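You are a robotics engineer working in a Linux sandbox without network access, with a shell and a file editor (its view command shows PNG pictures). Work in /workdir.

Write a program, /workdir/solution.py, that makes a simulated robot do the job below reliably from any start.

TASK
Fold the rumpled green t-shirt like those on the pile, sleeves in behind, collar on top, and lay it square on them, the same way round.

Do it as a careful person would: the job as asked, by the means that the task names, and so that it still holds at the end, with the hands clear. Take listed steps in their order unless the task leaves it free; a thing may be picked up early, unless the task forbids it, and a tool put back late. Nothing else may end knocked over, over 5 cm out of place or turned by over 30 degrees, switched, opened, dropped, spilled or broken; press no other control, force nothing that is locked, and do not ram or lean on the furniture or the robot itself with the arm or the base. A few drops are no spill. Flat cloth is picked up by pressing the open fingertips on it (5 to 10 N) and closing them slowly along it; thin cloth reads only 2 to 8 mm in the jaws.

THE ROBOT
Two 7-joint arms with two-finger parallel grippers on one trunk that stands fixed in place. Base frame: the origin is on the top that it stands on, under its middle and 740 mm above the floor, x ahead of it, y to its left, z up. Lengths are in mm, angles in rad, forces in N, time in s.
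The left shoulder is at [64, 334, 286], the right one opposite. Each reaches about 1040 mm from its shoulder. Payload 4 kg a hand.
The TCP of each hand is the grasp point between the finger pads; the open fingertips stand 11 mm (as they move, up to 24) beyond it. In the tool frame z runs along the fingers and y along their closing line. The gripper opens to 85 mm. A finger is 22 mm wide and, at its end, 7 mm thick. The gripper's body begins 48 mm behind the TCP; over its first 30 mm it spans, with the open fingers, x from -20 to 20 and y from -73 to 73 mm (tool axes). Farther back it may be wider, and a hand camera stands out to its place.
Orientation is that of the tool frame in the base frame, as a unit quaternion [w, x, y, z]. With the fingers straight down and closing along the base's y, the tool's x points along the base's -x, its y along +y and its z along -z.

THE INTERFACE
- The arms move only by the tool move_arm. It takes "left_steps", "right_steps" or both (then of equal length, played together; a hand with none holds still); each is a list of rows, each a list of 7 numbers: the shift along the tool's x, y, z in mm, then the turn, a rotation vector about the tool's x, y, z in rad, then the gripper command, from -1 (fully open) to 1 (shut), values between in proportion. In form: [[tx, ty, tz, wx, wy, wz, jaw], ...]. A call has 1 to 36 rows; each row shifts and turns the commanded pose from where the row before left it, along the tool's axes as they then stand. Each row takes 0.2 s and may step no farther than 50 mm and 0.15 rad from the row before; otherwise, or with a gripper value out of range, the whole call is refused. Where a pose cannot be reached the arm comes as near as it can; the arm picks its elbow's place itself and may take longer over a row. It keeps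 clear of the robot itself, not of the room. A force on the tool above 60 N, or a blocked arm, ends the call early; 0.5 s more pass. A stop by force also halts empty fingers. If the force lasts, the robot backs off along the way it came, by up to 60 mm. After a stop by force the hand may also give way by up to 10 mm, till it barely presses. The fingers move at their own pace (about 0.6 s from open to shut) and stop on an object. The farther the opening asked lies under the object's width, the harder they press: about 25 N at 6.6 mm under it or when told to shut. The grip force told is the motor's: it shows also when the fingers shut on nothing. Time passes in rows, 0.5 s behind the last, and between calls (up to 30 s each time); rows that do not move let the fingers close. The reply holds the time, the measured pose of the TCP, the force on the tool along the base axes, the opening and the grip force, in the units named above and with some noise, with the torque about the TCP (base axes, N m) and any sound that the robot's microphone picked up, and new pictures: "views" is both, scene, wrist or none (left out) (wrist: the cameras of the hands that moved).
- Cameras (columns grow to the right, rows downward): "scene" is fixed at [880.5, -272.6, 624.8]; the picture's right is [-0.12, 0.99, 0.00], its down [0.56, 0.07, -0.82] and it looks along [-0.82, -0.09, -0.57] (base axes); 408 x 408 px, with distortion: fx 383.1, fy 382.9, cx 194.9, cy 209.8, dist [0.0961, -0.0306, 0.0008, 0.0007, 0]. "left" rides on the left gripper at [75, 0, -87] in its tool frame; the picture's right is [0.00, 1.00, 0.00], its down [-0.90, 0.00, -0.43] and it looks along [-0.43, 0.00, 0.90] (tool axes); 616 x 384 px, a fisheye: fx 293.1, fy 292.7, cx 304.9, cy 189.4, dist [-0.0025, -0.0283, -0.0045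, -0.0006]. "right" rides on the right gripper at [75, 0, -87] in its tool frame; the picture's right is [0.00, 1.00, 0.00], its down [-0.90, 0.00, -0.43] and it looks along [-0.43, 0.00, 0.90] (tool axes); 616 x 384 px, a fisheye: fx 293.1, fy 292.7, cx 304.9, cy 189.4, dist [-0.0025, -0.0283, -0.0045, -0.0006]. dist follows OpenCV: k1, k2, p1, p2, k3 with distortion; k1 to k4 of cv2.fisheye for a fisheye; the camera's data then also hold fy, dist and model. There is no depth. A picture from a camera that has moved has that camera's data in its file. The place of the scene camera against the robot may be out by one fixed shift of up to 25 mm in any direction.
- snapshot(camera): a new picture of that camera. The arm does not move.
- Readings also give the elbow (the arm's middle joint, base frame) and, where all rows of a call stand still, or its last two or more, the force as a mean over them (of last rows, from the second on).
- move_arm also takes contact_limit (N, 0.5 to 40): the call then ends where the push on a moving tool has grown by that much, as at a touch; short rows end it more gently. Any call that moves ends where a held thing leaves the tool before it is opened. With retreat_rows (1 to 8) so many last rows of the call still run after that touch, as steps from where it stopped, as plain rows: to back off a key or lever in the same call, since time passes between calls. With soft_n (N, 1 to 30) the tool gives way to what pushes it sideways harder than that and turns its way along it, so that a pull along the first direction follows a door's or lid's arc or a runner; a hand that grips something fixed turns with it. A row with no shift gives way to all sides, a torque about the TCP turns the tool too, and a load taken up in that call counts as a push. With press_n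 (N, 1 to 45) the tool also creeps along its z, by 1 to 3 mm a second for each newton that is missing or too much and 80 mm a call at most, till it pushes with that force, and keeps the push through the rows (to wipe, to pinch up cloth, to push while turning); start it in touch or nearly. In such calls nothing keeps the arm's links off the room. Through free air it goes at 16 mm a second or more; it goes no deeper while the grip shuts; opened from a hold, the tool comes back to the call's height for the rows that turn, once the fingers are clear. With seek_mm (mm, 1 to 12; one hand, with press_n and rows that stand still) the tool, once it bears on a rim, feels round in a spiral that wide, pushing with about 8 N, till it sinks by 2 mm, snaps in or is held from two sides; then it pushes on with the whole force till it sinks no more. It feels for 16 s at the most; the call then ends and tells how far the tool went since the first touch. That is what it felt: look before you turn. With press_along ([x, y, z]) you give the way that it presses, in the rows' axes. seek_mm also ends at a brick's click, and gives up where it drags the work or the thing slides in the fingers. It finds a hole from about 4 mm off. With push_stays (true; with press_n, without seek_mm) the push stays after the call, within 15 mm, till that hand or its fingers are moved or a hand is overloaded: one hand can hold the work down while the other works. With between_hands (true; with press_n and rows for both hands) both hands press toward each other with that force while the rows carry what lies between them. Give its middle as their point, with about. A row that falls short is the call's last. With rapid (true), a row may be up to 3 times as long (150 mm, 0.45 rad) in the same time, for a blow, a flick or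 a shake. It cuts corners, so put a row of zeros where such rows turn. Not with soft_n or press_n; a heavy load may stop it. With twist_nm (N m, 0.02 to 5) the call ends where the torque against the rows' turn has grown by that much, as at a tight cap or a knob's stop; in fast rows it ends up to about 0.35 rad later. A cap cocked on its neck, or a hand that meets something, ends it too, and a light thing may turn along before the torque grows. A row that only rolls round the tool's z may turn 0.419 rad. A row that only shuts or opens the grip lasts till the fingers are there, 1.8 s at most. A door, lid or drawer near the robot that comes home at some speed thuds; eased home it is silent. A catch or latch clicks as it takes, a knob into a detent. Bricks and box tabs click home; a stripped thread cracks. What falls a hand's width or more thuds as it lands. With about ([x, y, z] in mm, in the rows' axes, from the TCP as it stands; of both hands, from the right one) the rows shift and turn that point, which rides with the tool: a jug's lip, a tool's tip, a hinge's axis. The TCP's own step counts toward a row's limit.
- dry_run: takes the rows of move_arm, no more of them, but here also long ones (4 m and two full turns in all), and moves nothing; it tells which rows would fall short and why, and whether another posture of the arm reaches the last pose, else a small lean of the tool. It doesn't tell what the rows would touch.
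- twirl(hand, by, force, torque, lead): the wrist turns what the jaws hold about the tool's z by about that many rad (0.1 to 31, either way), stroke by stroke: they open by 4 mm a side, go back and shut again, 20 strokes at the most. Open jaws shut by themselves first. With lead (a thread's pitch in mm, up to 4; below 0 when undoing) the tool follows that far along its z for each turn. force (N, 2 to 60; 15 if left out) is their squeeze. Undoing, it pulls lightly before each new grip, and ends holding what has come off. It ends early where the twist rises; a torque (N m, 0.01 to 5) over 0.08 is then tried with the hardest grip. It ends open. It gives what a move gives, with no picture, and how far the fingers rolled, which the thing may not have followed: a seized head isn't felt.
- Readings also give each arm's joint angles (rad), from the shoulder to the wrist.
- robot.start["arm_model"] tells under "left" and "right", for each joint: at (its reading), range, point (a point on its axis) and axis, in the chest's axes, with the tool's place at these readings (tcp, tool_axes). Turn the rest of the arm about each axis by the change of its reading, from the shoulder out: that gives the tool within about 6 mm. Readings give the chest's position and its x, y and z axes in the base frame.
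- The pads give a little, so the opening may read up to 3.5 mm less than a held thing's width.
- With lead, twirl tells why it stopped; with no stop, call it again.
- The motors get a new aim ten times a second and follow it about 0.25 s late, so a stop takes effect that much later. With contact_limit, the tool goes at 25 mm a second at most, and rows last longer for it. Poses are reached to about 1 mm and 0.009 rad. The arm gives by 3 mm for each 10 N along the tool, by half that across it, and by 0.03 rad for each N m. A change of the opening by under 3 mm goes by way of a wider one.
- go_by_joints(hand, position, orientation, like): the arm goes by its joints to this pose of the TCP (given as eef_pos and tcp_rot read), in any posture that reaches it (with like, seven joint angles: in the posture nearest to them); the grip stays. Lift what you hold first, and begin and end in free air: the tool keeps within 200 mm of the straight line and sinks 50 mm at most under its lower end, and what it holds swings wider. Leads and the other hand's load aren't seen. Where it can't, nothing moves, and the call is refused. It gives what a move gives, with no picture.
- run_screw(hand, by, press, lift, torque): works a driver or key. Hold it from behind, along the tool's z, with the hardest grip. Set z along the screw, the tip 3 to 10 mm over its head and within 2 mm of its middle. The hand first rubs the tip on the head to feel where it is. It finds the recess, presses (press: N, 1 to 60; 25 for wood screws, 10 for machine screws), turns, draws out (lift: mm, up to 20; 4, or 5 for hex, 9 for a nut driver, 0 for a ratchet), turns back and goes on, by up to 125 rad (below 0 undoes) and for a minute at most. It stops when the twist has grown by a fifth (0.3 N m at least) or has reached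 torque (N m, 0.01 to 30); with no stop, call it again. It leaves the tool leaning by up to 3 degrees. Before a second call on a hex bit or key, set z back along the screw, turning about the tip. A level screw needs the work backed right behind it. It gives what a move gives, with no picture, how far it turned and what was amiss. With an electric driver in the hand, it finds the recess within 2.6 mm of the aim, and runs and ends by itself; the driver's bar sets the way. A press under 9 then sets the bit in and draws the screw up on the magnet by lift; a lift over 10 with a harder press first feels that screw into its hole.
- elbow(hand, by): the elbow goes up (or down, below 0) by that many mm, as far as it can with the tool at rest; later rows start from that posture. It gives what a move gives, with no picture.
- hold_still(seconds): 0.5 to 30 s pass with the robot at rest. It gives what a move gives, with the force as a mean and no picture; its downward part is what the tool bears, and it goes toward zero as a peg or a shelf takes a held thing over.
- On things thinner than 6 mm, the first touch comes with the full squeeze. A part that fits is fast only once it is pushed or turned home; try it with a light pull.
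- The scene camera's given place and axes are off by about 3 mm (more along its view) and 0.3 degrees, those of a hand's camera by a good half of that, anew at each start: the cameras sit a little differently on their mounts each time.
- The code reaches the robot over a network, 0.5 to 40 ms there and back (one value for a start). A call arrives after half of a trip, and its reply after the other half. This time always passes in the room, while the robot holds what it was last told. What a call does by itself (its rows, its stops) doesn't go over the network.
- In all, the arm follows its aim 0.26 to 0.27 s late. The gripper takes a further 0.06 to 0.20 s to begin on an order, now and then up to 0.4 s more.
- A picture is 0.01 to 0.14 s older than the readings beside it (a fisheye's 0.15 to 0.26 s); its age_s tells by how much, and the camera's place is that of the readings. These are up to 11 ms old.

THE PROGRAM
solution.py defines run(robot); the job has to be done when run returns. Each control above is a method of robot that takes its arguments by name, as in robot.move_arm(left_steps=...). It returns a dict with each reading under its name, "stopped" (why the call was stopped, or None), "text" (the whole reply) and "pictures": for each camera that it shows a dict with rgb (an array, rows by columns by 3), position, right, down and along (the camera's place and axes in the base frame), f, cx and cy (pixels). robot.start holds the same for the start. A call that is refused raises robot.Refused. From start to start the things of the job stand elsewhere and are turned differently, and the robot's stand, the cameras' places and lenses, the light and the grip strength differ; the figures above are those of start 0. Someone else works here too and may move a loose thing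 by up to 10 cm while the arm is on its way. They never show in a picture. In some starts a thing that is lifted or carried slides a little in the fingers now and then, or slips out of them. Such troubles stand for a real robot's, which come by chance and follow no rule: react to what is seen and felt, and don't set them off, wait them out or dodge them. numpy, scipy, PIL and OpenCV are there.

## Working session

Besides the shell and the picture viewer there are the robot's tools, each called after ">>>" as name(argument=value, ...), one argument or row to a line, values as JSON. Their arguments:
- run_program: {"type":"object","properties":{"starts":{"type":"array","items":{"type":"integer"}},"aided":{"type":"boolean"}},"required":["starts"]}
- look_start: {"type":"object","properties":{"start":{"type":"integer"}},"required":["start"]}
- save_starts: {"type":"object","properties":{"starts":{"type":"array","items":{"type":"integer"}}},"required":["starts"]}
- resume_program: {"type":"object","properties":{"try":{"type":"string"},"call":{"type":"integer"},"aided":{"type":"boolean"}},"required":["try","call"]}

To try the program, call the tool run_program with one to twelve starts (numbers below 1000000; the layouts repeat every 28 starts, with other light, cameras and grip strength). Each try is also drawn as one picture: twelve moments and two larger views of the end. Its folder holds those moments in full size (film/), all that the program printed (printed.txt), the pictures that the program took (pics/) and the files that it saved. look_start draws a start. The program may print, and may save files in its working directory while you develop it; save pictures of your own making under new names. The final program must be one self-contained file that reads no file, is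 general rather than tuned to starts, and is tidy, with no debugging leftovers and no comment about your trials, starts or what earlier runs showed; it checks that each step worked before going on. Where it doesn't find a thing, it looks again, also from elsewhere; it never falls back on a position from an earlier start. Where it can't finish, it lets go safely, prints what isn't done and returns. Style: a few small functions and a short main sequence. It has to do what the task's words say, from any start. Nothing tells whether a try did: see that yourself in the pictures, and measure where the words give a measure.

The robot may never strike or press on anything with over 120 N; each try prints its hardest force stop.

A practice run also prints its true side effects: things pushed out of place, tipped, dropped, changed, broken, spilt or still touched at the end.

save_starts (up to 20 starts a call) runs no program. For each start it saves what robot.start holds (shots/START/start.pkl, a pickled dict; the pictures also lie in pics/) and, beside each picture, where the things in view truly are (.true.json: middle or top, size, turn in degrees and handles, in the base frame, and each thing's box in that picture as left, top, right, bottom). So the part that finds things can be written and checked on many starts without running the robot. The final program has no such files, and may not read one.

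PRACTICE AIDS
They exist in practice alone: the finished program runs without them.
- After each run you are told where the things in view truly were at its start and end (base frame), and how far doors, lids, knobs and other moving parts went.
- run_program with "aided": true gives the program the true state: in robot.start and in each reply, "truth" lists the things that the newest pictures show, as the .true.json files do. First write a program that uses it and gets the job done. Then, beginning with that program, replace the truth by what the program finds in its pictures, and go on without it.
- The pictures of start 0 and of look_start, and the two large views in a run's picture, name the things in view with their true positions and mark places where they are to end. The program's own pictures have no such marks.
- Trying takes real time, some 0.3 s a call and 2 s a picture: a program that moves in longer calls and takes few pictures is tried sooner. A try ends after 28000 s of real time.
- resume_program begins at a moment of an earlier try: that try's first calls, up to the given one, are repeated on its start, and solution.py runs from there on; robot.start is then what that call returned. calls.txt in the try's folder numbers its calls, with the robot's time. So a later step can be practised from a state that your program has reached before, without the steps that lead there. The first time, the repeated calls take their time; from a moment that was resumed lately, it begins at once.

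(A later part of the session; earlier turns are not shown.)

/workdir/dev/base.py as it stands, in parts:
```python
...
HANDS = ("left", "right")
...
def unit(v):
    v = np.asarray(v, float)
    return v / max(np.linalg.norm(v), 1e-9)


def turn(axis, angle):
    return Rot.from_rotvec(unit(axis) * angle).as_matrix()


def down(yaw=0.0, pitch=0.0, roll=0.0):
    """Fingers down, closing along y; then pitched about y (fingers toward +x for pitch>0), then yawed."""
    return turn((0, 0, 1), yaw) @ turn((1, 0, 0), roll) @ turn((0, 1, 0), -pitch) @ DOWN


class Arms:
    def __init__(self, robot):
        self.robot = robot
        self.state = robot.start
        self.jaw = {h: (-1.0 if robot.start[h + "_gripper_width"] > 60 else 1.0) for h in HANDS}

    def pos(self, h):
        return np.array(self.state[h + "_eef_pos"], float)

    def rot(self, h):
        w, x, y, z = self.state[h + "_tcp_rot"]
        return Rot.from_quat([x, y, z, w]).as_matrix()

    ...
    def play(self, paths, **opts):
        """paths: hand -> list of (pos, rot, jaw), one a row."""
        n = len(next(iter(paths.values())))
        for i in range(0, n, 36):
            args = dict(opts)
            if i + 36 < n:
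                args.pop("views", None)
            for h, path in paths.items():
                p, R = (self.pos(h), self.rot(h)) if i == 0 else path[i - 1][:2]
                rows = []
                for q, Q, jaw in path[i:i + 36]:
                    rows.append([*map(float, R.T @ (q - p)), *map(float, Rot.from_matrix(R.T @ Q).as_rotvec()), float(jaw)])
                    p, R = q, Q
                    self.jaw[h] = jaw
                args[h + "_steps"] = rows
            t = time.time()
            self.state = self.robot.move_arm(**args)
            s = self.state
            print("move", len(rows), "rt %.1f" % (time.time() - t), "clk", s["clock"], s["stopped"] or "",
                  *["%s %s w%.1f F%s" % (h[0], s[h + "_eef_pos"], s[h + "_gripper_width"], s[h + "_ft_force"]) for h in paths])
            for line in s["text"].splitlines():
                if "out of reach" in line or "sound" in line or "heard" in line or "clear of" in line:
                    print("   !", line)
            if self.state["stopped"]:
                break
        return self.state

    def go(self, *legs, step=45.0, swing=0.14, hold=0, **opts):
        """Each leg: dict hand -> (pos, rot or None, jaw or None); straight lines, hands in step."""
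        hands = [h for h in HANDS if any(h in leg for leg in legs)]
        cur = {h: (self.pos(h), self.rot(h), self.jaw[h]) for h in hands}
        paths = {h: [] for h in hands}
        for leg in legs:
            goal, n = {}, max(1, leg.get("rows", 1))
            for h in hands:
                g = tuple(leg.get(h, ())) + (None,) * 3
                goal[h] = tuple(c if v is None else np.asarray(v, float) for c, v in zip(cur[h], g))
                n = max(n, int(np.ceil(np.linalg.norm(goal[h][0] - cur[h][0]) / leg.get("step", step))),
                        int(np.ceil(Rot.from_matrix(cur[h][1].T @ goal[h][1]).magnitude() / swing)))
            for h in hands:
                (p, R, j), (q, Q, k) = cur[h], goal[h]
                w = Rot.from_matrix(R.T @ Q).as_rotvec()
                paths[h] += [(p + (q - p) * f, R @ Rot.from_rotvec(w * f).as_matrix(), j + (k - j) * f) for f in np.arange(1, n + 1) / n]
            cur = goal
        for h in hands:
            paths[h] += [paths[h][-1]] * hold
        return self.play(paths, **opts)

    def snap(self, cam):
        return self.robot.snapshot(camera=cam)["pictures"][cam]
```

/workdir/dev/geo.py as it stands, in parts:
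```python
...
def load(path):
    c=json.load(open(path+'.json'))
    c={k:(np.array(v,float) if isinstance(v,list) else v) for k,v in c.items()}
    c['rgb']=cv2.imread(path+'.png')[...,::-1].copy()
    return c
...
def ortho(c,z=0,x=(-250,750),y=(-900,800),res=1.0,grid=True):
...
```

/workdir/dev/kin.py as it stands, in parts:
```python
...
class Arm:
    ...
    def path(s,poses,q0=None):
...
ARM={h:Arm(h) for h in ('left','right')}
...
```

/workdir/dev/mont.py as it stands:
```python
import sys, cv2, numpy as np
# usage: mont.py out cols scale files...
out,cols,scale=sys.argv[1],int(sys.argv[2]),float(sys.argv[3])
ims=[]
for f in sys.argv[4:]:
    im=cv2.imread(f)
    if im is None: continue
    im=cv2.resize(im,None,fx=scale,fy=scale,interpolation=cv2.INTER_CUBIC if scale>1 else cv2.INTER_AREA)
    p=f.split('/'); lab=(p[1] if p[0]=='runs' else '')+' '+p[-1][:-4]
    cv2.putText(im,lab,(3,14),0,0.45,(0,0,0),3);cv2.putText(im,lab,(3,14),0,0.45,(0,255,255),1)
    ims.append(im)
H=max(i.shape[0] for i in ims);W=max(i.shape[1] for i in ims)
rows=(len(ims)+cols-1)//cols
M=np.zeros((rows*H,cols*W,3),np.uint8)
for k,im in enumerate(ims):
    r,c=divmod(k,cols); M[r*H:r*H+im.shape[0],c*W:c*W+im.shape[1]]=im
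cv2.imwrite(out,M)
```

```bash
cd /workdir; python3 -c "
import sys,glob; sys.path.insert(0,'dev')
from geo import *
I=[]
for s in range(13,28):
    a,b=[ortho(load(sorted(glob.glob(f'runs/00[89]_start{s}/pics/*_{h}.png'))[-1][:-4]),z=0,x=(-100,600),y=(-900,900),res=3) for h in ('right','left')]
    a[:,330:]=b[:,330:]; cv2.putText(a,str(s),(40,50),0,1,(255,0,0),2); I.append(a)
cv2.imwrite('dev/v.png',np.vstack([np.hstack(I[i:i+3]) for i in range(0,15,3)])[...,::-1])"
cat > dev/e5.py <<'E'
def pinch(A, pts, z=24):
    A.go({h: ([p[0],p[1],70], down(p[2]), -0.2) for h,p in pts.items()}, {h: ([p[0],p[1],z],) for h,p in pts.items()}, hold=1)
    A.go({**{h: (None,None,1) for h in pts},'rows':3}, hold=0, press_n=7)
def run(robot):
    A = Arms(robot)
    A.go({'left': ([250,-130,200],down(0.8)), 'right': ([430,-330,200],down(0.8))})
    pinch(A, {'left': (200,-195,2.7-np.pi+0.9), 'right': (432,-285,0.1)})
    A.go({'left': ([220,-120,450],), 'right': ([420,-320,450],)},{'left': ([400,-100,480],down(0,0.2)), 'right': ([400,-380,480],down(0,0.2))}, hold=2, views='both')
    A.go({'left': ([540,-100,400],down(0,0.2)), 'right': ([540,-380,400],down(0,0.2))},{'left': ([400,-100,200],down(0,-.2)), 'right': ([400,-380,200],down(0,-.2))}, {'left': ([200,-100,40],down(0,-.4)), 'right': ([200,-380,40],down(0,-.4))}, views='scene')
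    A.go({'left': (None,None,-0.4),'right': (None,None,-0.4),'rows':3},{'left': ([250,-50,200],), 'right': ([250,-430,200],)},{'left': ([330,-50,420],down(0,-0.35)), 'right': ([330,-430,420],down(0,-0.35))}, hold=2, views='both')
E
cat dev/base.py dev/e5.py > solution.py
```

```text
(no output)
```

View /workdir/dev/v.png

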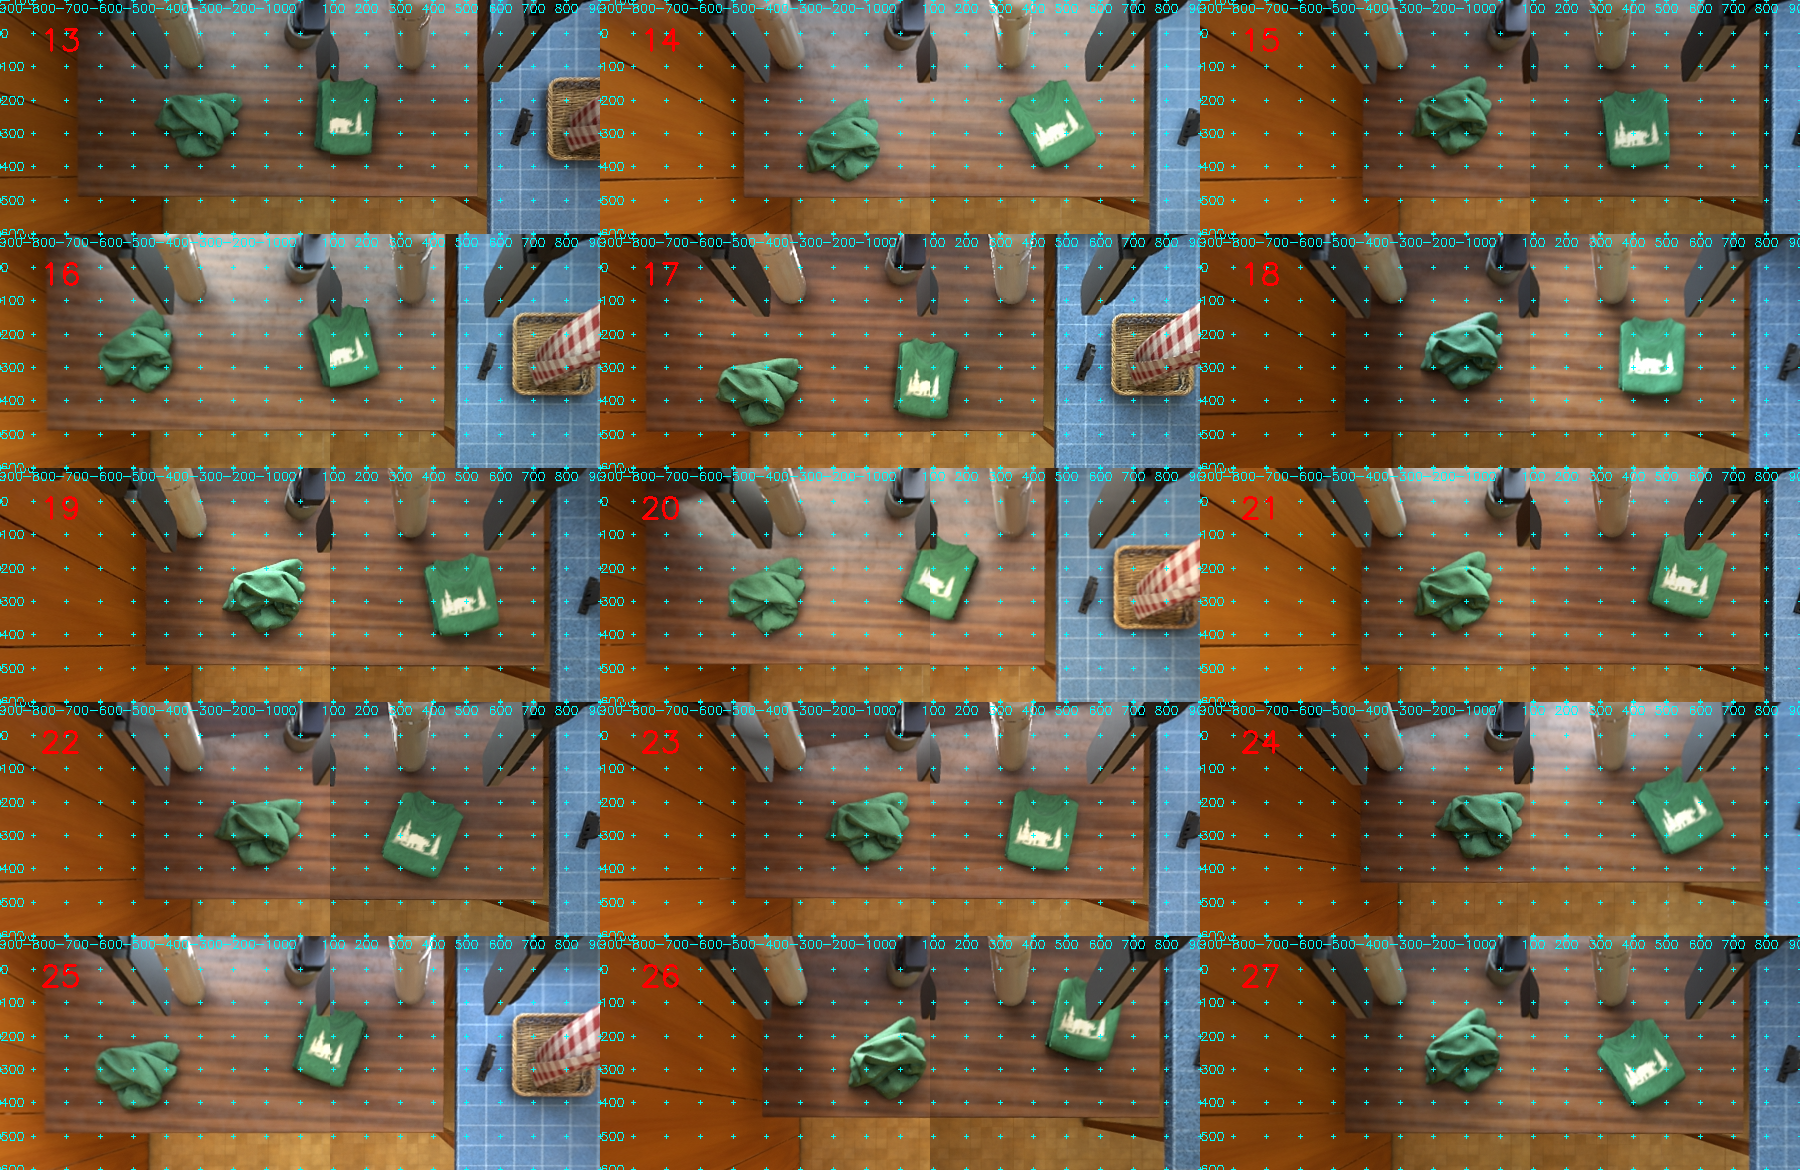

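>>> resume_program(
  try="006_start0",
  call=8,
  aided=true,
)

```text
start 0: the program ran to its end; ended at 56 s after 6 calls; force stops 0; side effects: none; picture: runs/010_start0/film.png
truly, at the start (base frame, mm): green t-shirt middle [309.0, -297.0, 26.0]; folded green t-shirt middle [257.0, 152.0, 31.0], turned 101.0 degrees; folded green t-shirt middle [246.0, 140.0, 10.0], turned 98.0 degrees
truly, at the end (base frame, mm): green t-shirt middle [290.0, -317.0, 16.0]; folded green t-shirt middle [257.0, 152.0, 31.0], turned 101.0 degrees
move 6 rt 1.2 clk 37.8  l [320.4, -118.6, 309.6] w85.2 F[0.0, 0.0, -0.3] r [362.6, -424.3, 192.7] w85.2 F[-0.1, -0.2, 0.2]
   ! left hand out of reach, approached as far as the arm can: row 3 (row 3: the arm would meet the other arm; short by 6.0 mm and 0.017 rad)
move 10 rt 1.3 clk 40.5  l [281.3, -145.3, 233.1] w70.5 F[0.1, -0.1, 1.0] r [394.7, -364.2, 141.8] w70.6 F[1.2, -0.2, -0.1]
   ! left hand out of reach, approached as far as the arm can: row 3 (row 3: the arm would meet the other arm; short by 31.0 mm and 0.017 rad)
move 3 rt 1.0 clk 42.5  l [280.2, -145.5, 226.5] w0.0 F[-0.3, 0.7, 0.2] r [395.2, -363.9, 136.9] w0.0 F[0.1, 0.1, 0.3]
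move 15 rt 4.8 clk 46.0  l [399.7, -100.1, 481.1] w0.0 F[0.3, -0.2, -0.1] r [398.3, -380.6, 478.9] w0.0 F[-0.2, 0.4, -0.8]
move 16 rt 6.7 clk 51.0  l [203.7, -98.4, 43.4] w0.0 F[-0.1, -1.0, 0.0] r [204.1, -381.5, 39.3] w0.0 F[0.8, 0.3, 0.2]
move 15 rt 10.4 clk 56.1  l [330.3, -53.5, 414.6] w60.1 F[-0.4, 0.3, 0.7] r [326.0, -425.5, 419.8] w59.9 F[0.4, -0.2, 0.0]
```

```bash
cd /workdir; ls runs/010_start0/film; cat runs/010_start0/calls.txt; python3 dev/mont.py dev/v.png 4 1 runs/010_start0/film/0[0-7]*
```

```text
00_0s.png
01_6s.png
02_18s.png
03_24s.png
04_30s.png
05_36s.png
06_36s.png
07_42s.png
08_46s.png
09_51s.png
10_56s.png
11_56s.png
1 3.8 s move_arm
2 6.2 s move_arm
3 7.2 s move_arm
4 18.3 s move_arm
5 24.2 s move_arm
6 24.3 s snapshot
7 29.8 s move_arm
8 35.6 s move_arm
9 37.8 s move_arm
10 40.5 s move_arm
11 42.5 s move_arm
12 46.0 s move_arm
13 51.0 s move_arm
14 56.1 s move_arm
```

View /workdir/dev/v.png

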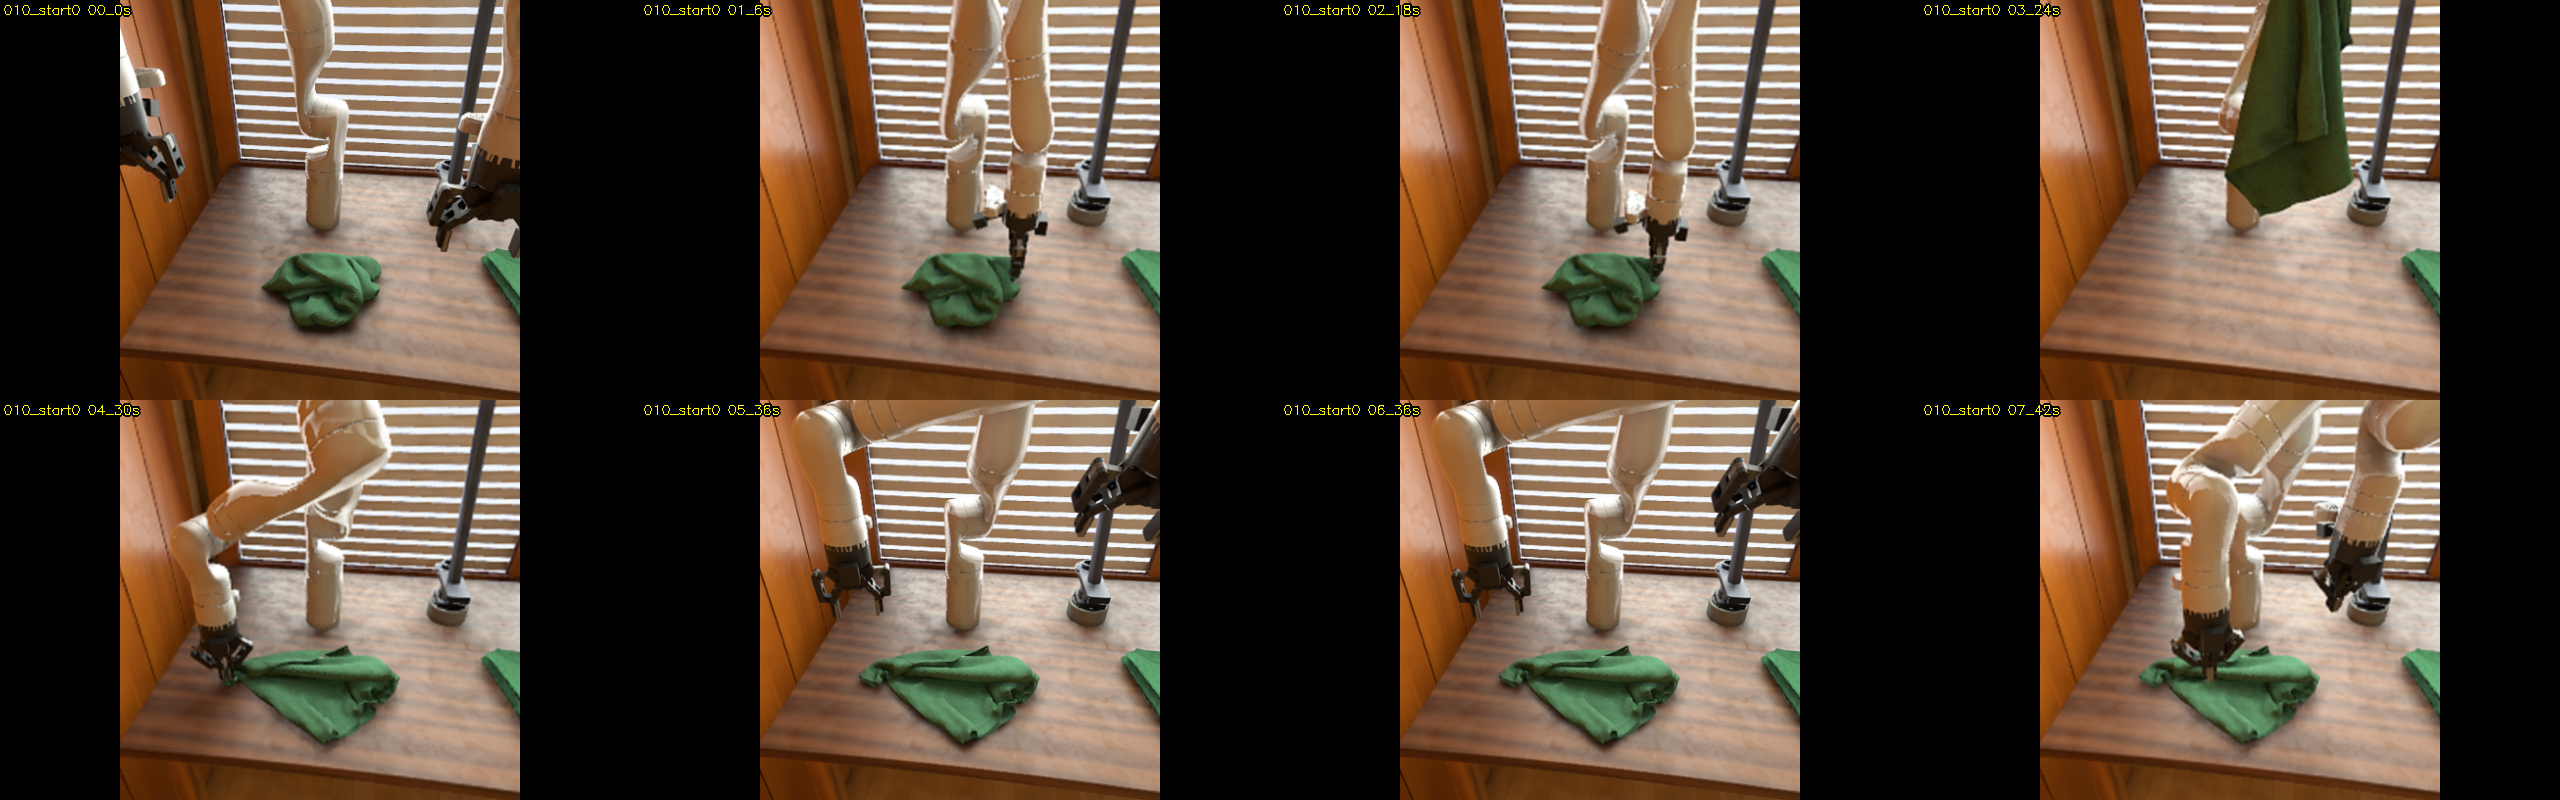

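```bash
cd /workdir; python3 - <<'E'
s=open('dev/base.py').read()
s=s.replace('''s[h + "_ft_force"]) for h in paths])''','''s[h + "_ft_force"]) + " q" + ",".join("%.1f" % q for q in s[h + "_joint angles"]) for h in paths])''')
s+='''
    def joints(self, h, p, R, like):
        x, y, z, w = Rot.from_matrix(R).as_quat()
        t = time.time()
        self.state = s = self.robot.go_by_joints(hand=h, position=[float(v) for v in p], orientation=[w, x, y, z], like=like)
        print("joints rt %.1f" % (time.time() - t), s["clock"], h, s[h + "_eef_pos"], s[h + "_joint angles"], s[h + "_elbow"])
'''
open('dev/base.py','w').write(s)
E
cat > dev/e5.py <<'E'
PI=np.pi
def pinch(A, pts, z=24):
    A.go({h: ([p[0],p[1],120], down(p[2]), -0.0) for h,p in pts.items()}, {h: ([p[0],p[1],z],) for h,p in pts.items()}, hold=1)
    A.go({**{h: (None,None,1) for h in pts},'rows':2}, hold=0, press_n=7, views='wrist')
def run(robot):
    A = Arms(robot)
    A.joints('left', [440,0,350], down(PI), [0.7,0.3,0,1.2,0,1.7,0.3])
    A.joints('right', [340,-480,300], down(PI), [0.4,0.1,0,1.6,0,1.4,0.3])
    A.snap('left')
    pinch(A, {'left': (430,-283,PI+PI/2), 'right': (295,-505,PI-PI/2)})
    A.go({'left': ([430,-230,200],), 'right': ([330,-480,200],)},{'left': ([420,-130,450],), 'right': ([420,-400,450],)}, hold=1, views='scene')
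    A.go({'left': ([420,-80,450],), 'right': ([420,-480,450],),'step':5}, contact_limit=2.5, views='scene')
    yl, yr = A.pos('left')[1]-3, A.pos('right')[1]+3
    A.go({'left': ([560,yl,380],), 'right': ([560,yr,380],)},{'left': ([540,yl,120],), 'right': ([540,yr,120],)}, {'left': ([170,yl,35],), 'right': ([170,yr,35],turn((0,1,0),0.35)@down(PI/2))}, views='scene')
    A.go({'left': (None,None,0),'right': (None,None,0),'rows':3},{'left': ([200,yl,200],), 'right': ([250,yr,200],)},{'left': ([360,-100,400],down(PI,-0.1),-1), 'right': ([360,-450,400],down(PI,-0.1),-1)}, hold=2, views='both')
E
cat dev/base.py dev/e5.py > solution.py
```

```text
(no output)
```

>>> resume_program(
  try="006_start0",
  call=8,
  aided=true,
)

```text
start 0: the program ran to its end; ended at 77 s after 9 calls; force stops 0; side effects: none; picture: runs/011_start0/film.png
truly, at the start (base frame, mm): green t-shirt middle [309.0, -297.0, 26.0]; folded green t-shirt middle [257.0, 152.0, 31.0], turned 101.0 degrees; folded green t-shirt middle [246.0, 140.0, 10.0], turned 98.0 degrees
truly, at the end (base frame, mm): green t-shirt middle [427.0, -90.0, 27.0]
joints rt 4.1 43.4 left [439.9, -0.2, 349.5] [1.091, 0.515, 0.705, 1.126, -0.325, 1.611, -0.468] [164.3, 146.6, 651.5]
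joints rt 4.6 51.0 right [340.1, -480.1, 300.4] [-0.03, 0.033, 0.485, 1.854, -0.016, 1.257, 0.524] [76.9, -336.7, 703.4]
move 16 rt 5.1 clk 55.0  l [430.7, -284.4, 25.8] w42.9 F[0.5, 0.1, 4.0] q1.2,1.4,0.9,0.5,-0.9,1.5,-2.4 r [291.7, -503.9, 26.1] w42.9 F[1.0, 0.5, 5.6] q-0.4,0.6,0.3,2.4,-0.7,0.3,-0.3
move 2 rt 47.9 clk 61.7  l [429.9, -286.5, 27.2] w4.3 F[-0.8, -0.5, 8.2] q1.2,1.4,0.9,0.5,-0.9,1.5,-2.4 r [292.0, -504.1, 28.1] w6.8 F[0.2, -0.2, 6.3] q-0.4,0.6,0.3,2.4,-0.7,0.3,-0.3
move 13 rt 25.2 clk 65.5  l [422.7, -148.0, 395.8] w4.3 F[0.0, -0.4, -0.2] q1.0,0.9,0.3,0.2,-0.3,2.1,-2.4 r [406.5, -410.5, 411.7] w6.5 F[0.3, 0.2, -0.2] q0.3,0.1,0.7,1.4,-0.1,1.6,-1.3
   ! left hand out of reach, approached as far as the arm can: row 11 (row 11: joint 6 at its end (1 is at the shoulder); short by 16.0 mm and 0.0 rad)
move 18 rt 11.0 clk 67.4 stopped in row 7 (right hand): the force on the tool changed by as much as was asked; the commanded pose now lies on the row's line, as far along as the tool got l [421.8, -130.1, 411.2] w4.3 F[0.1, -2.4, -0.3] q1.0,0.8,0.3,0.3,-0.3,2.0,-2.4 r [411.5, -429.1, 421.2] w6.5 F[-0.1, 2.0, -0.1] q0.3,0.1,0.7,1.4,-0.1,1.7,-1.2
move 19 rt 16.0 clk 70.6  l [434.5, -129.4, 407.1] w4.3 F[0.5, -2.4, -0.2] q0.9,0.8,-0.0,0.2,0.0,2.1,-2.5 r [446.3, -427.2, 410.0] w6.5 F[0.5, 2.2, -0.2] q-0.4,0.2,-0.2,1.3,0.0,1.6,-1.4
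   ! left hand out of reach, approached as far as the arm can: row 1 (row 1: joint 6 at its end (1 is at the shoulder); short by 24.0 mm and 0.0 rad)
move 24 rt 19.7 clk 77.4  l [360.7, -99.7, 399.1] w85.2 F[0.0, 0.1, 0.6] q0.9,0.5,-0.3,0.9,0.2,1.7,-1.1 r [359.9, -452.2, 403.4] w85.1 F[-0.5, 0.0, -0.2] q-0.4,-0.0,0.1,1.6,-0.0,1.5,0.4
```

```bash
cd /workdir; cat runs/011_start0/calls.txt | tail -9; python3 - <<'E'
s=open('dev/base.py').read()
s=s.replace('''class Arms:''','''SHOULDER = {"left": np.array([60.0, 330.0, 286.0]), "right": np.array([60.0, -330.0, 286.0])}
UPPER_ARM, FOREARM, HAND = 421.0, 314.0, 310.0


def strain(hand, pos, rot):
    """How far (rad) elbow and wrist would be bent past their easy range at this pose."""
    v = np.asarray(pos) - HAND * rot[:, 2] - SHOULDER[hand]
    d = np.linalg.norm(v)
    c = (d * d - UPPER_ARM ** 2 - FOREARM ** 2) / (2 * UPPER_ARM * FOREARM)
    elbow = np.arccos(np.clip(c, -1, 1))
    dip = np.arcsin(np.clip(UPPER_ARM * np.sin(elbow) / d, -1, 1))
    if UPPER_ARM ** 2 > d * d + FOREARM ** 2:
        dip = np.pi - dip
    up = unit(np.array([0, 0, 1.0]) - v * v[2] / d ** 2)
    wrist = np.arccos(np.clip((np.cos(dip) * v / d - np.sin(dip) * up) @ rot[:, 2], -1, 1))
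    return max(0, elbow - 2.42, 3 * (c - 0.92), wrist - 1.9)


def reachable(hand, pos, rot):
    """The orientation, leaned toward or away from the shoulder as little as the arm needs."""
    axis = np.cross(np.asarray(pos) - SHOULDER[hand], (0, 0, 1))
    leans = sorted(np.arange(-0.9, 1.5, 0.02), key=abs)
    options = [turn(axis, a) @ rot for a in [0.0] + leans]
    return min(options, key=lambda r: strain(hand, pos, r))


class Arms:''')
s=s.replace('''                goal[h] = tuple(c if v is None else np.asarray(v, float) for c, v in zip(cur[h], g))
''','''                p, R, j = (c if v is None else np.asarray(v, float) for c, v in zip(cur[h], g))
                goal[h] = (p, reachable(h, p, R), j)
''')
open('dev/base.py','w').write(s)
E
cd dev; python3 - <<'E'
from kin import *
from base import *
for p in ([430,-283,25],[560,-130,400],[170,-430,25],[400,-200,700],[300,-400,25],[150,-330,25],[130,530,60],[40,530,60]):
  for h in HANDS:
    R=reachable(h,p,down(np.pi)); o=ARM[h].path([((400,SHOULDER[h][1],300),down(1.5)),((400,SHOULDER[h][1],300),down(3.1)),(p,R)])[-1]
    print(p,h,np.round(np.arccos(-R[2,2]),2),round(strain(h,p,R),2),np.round(o[0],2),int(o[1]))
E
cd ..; cat > dev/e5.py <<'E'
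PI=np.pi
def run(robot):
    A = Arms(robot)
    yl, yr = A.pos('left')[1]-4, A.pos('right')[1]+4
    L, R = down(1.5*PI), down(PI/2)
    A.go({'left': ([560,yl,450],L), 'right': ([560,yr,450],R)}, views='scene')
    A.go({'left': ([540,yl,120],L), 'right': ([540,yr,120],R)}, {'left': ([170,yl,35],L), 'right': ([170,yr,35],R)}, views='scene')
    A.go({'left': (None,None,0),'right': (None,None,0),'rows':3},{'left': ([200,yl,200],), 'right': ([250,yr,200],)},{'left': ([360,-100,400],down(PI,-0.1),-1), 'right': ([360,-450,400],down(PI,-0.1),-1)}, hold=2, views='both')
E
cat dev/base.py dev/e5.py > solution.py
```

```text
9 43.4 s go_by_joints
10 51.0 s go_by_joints
11 51.1 s snapshot
12 55.0 s move_arm
13 61.7 s move_arm
14 65.5 s move_arm
15 67.4 s move_arm
16 70.6 s move_arm
17 77.4 s move_arm
[430, -283, 25] left 0.0 0 [ 1.06  1.31  0.17  0.45 -0.17  1.39 -0.98] 0
[430, -283, 25] right 0.0 0 [ 0.08  0.64 -0.06  2.1   0.09  0.4  -0.21] 0
[560, -130, 400] left 0.3 0 [ 0.79  0.77  0.2   0.46 -0.16  1.62 -0.7 ] 0
[560, -130, 400] right 0.0 0 [ 0.31  0.59 -0.16  0.75  0.09  1.81 -0.43] 0
[170, -430, 25] left 0.16 0 [ 1.44  1.33  0.08  0.42 -0.08  1.24 -1.41] 0
[170, -430, 25] right 0.44 0 [-0.65  0.66  0.12  2.41 -0.13  0.52  0.89] 0
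[400, -200, 700] left 0.9 0 [ 0.99  0.39 -0.01  0.42  0.01  1.43 -1.  ] 0
[400, -200, 700] right 0.6 0 [ 0.09 -0.   -0.26  0.66 -0.01  1.88 -0.36] 0
[300, -400, 25] left 0.16 0 [ 1.27  1.33  0.13  0.41 -0.14  1.24 -1.22] 0
[300, -400, 25] right 0.08 0 [-0.29  0.56 -0.    2.42  0.01  0.25  0.28] 0
[150, -330, 25] left 0.0 0 [ 1.44  1.13  0.03  0.87 -0.03  1.14 -1.42] 0
[150, -330, 25] right 0.66 0 [-0.04  0.79 -0.04  2.41  0.05  0.6  -0.06] 0
[130, 530, 60] left 0.18 0 [-0.75  0.49  0.65  2.44 -0.53  0.55  1.85] 0
[130, 530, 60] right 0.5 0 [ 1.45  1.32 -0.2   0.46  0.23  0.87 -1.55] 0
[40, 530, 60] left 0.22 0 [-1.05  0.56  0.85  2.44 -0.65  0.65  2.45] 0
[40, 530, 60] right 0.48 0 [ 1.55  1.33 -0.24  0.42  0.27  0.92 -1.66] 0
```

>>> resume_program(
  try="011_start0",
  call=15,
  aided=true,
)

```text
start 0: the program ran to its end; ended at 84 s after 3 calls; force stops 0; side effects: none; picture: runs/012_start0/film.png
truly, at the start (base frame, mm): green t-shirt middle [309.0, -297.0, 26.0]; folded green t-shirt middle [257.0, 152.0, 31.0], turned 101.0 degrees; folded green t-shirt middle [246.0, 140.0, 10.0], turned 98.0 degrees
truly, at the end (base frame, mm): green t-shirt middle [297.0, -300.0, 5.0]
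move 4 rt 14.4 clk 69.7  l [560.7, -129.6, 450.3] w3.9 F[-0.8, -1.0, 0.0] q0.7,0.7,0.0,0.4,-0.0,1.6,-2.3 r [559.8, -427.7, 447.3] w6.8 F[0.3, 1.6, -1.0] q0.1,0.5,0.6,0.8,-0.3,1.9,-1.2
move 17 rt 40.4 clk 73.8  l [170.7, -138.0, 35.6] w3.9 F[0.3, -0.1, 0.6] q1.4,0.8,0.1,1.7,-0.1,0.7,-2.8 r [174.4, -422.6, 37.9] w6.5 F[-1.1, -0.2, 0.7] q-0.4,0.6,0.5,2.4,-0.4,0.6,-0.3
move 21 rt 63.1 clk 84.0  l [361.9, -96.7, 398.4] w85.2 F[-0.4, 0.1, 0.6] q1.0,0.5,-0.1,0.9,0.1,1.7,-1.0 r [355.9, -450.2, 400.2] w84.9 F[0.6, 0.1, -0.3] q0.1,-0.1,0.5,1.6,0.0,1.5,0.4
```

```bash
cd /workdir; ls runs/012_start0/pics/*.png runs/011_start0/pics/*.png; python3 dev/mont.py dev/v.png 3 1 runs/011_start0/pics/01[4-9]*.png $(ls runs/012_start0/pics/*.png | tail -5)
```

```text
runs/011_start0/pics/014_left.png
runs/011_start0/pics/014_right.png
runs/011_start0/pics/014_scene.png
runs/011_start0/pics/019_left.png
runs/011_start0/pics/021_left.png
runs/011_start0/pics/021_right.png
runs/011_start0/pics/023_scene.png
runs/011_start0/pics/024_scene.png
runs/011_start0/pics/025_scene.png
runs/011_start0/pics/026_left.png
runs/011_start0/pics/026_right.png
runs/011_start0/pics/026_scene.png
runs/012_start0/pics/026_scene.png
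runs/012_start0/pics/027_scene.png
runs/012_start0/pics/028_scene.png
runs/012_start0/pics/029_left.png
runs/012_start0/pics/029_right.png
runs/012_start0/pics/029_scene.png
```

View /workdir/dev/v.png

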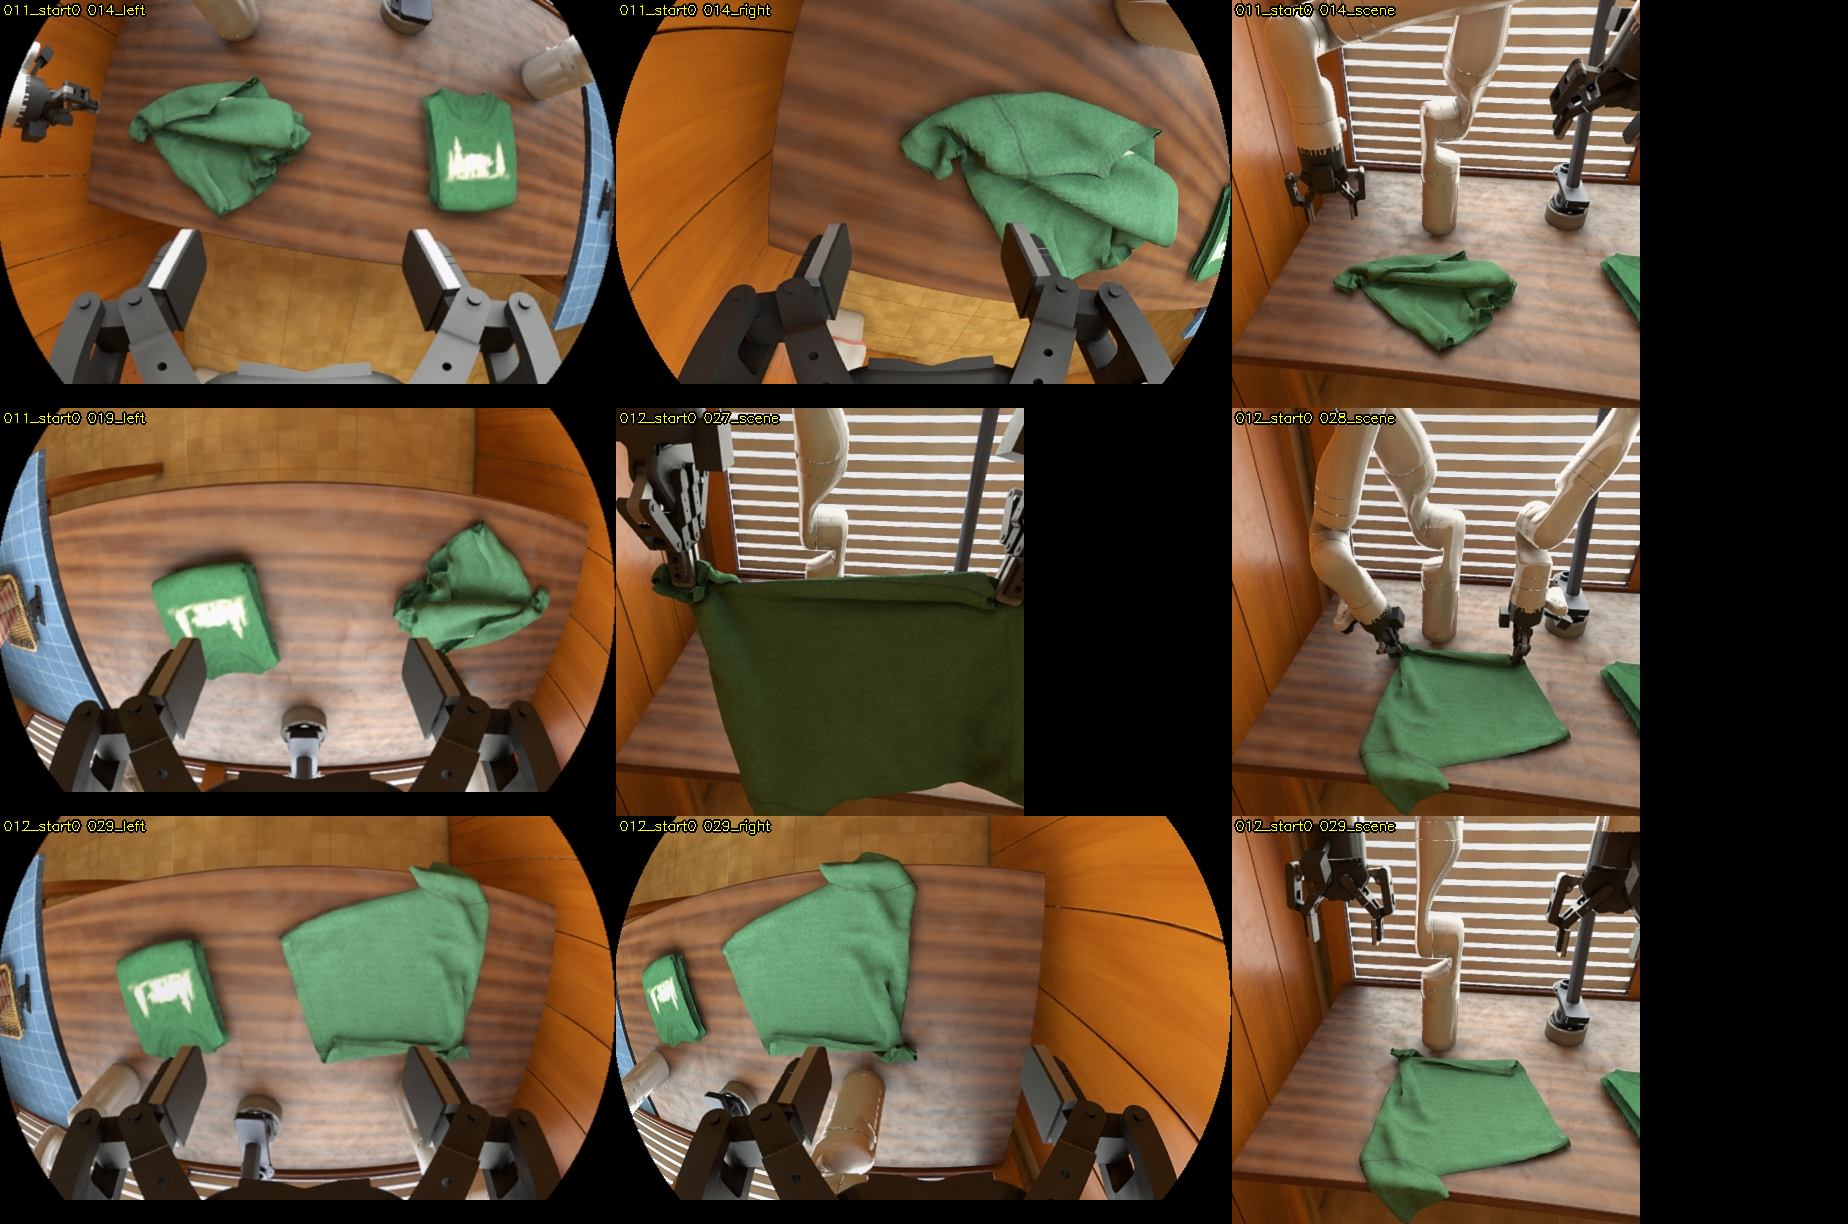

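```bash
cd /workdir; python3 -c "
import sys; sys.path.insert(0,'dev')
from geo import *
I=[ortho(load(f'runs/012_start0/pics/029_{h}'),z=4,x=(80,580),y=(-580,-20),res=.6) for h in ('left','right')]
cv2.imwrite('dev/v.png',np.hstack(I)[...,::-1])"
```

```text
(no output)
```

View /workdir/dev/v.png

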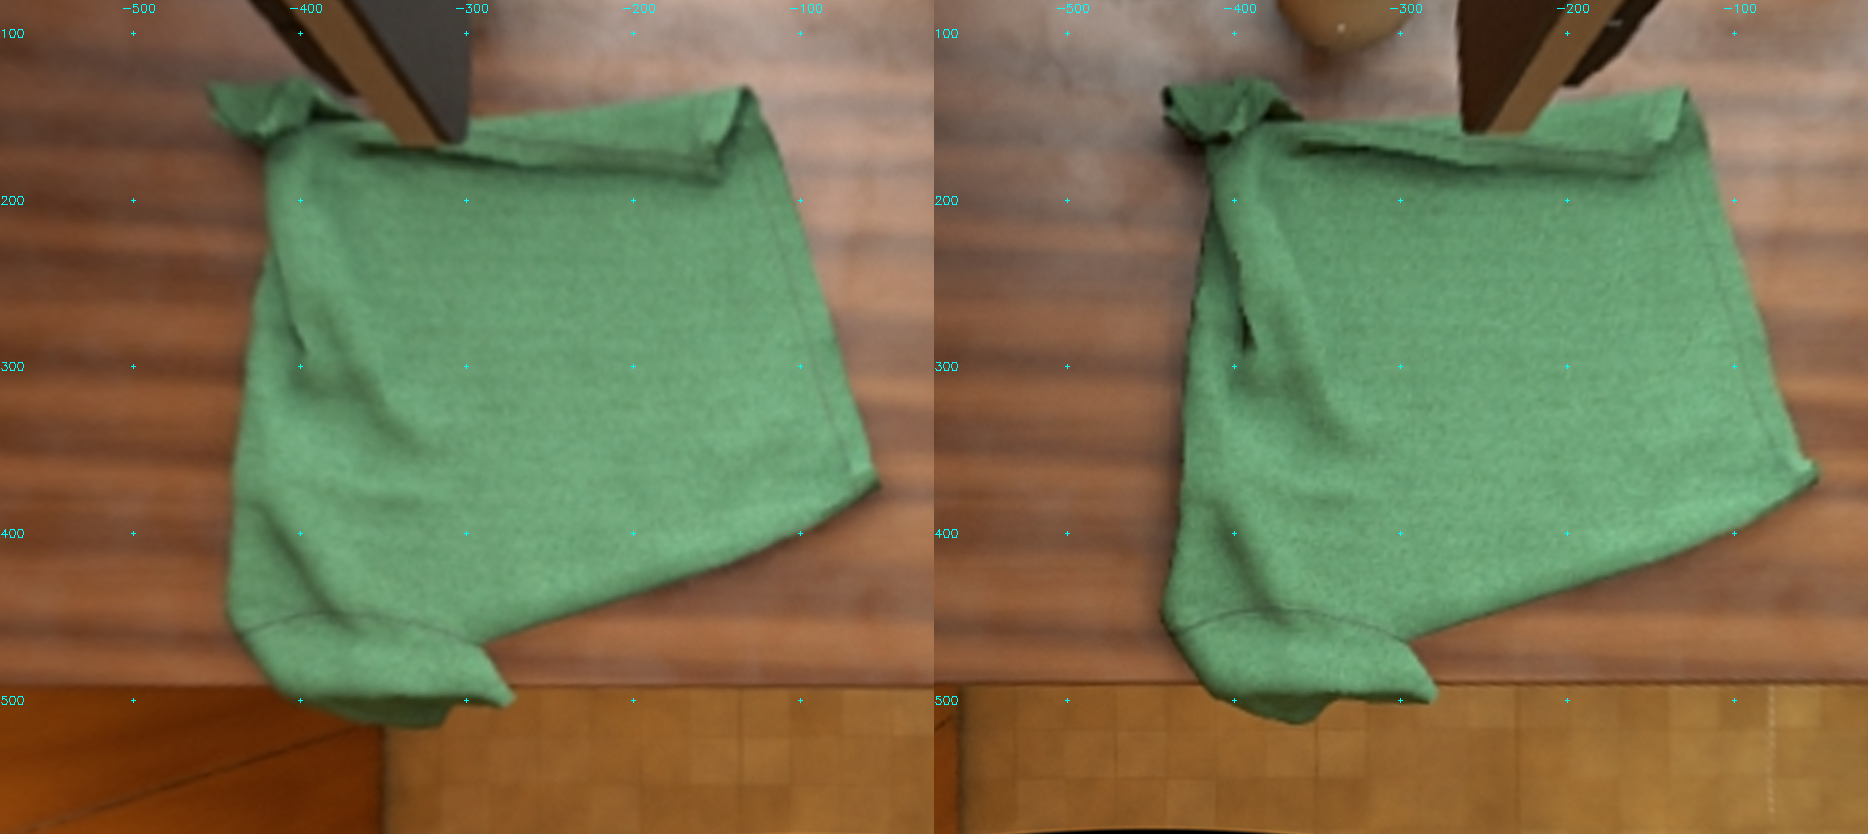

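```bash
cd /workdir; paste runs/006_start0/calls.txt runs/011_start0/calls.txt runs/012_start0/calls.txt; python3 dev/mont.py dev/v.png 4 1 runs/006_start0/pics/010_scene.png runs/011_start0/pics/014_scene.png runs/011_start0/pics/024_scene.png runs/012_start0/pics/026_scene.png
```

```text
1 3.8 s move_arm	1 3.8 s move_arm	1 3.8 s move_arm
2 6.2 s move_arm	2 6.2 s move_arm	2 6.2 s move_arm
3 7.2 s move_arm	3 7.2 s move_arm	3 7.2 s move_arm
4 18.4 s move_arm	4 18.4 s move_arm	4 18.4 s move_arm
5 24.1 s move_arm	5 24.1 s move_arm	5 24.1 s move_arm
6 24.2 s snapshot	6 24.2 s snapshot	6 24.2 s snapshot
7 29.7 s move_arm	7 29.7 s move_arm	7 29.7 s move_arm
8 35.5 s move_arm	8 35.6 s move_arm	8 35.6 s move_arm
	9 43.4 s go_by_joints	9 43.4 s go_by_joints
	10 51.0 s go_by_joints	10 51.0 s go_by_joints
	11 51.1 s snapshot	11 51.0 s snapshot
	12 55.0 s move_arm	12 55.0 s move_arm
	13 61.7 s move_arm	13 61.7 s move_arm
	14 65.5 s move_arm	14 66.3 s move_arm
	15 67.4 s move_arm	15 68.2 s move_arm
	16 70.6 s move_arm	16 69.7 s move_arm
	17 77.4 s move_arm	17 73.8 s move_arm
		18 84.0 s move_arm
```

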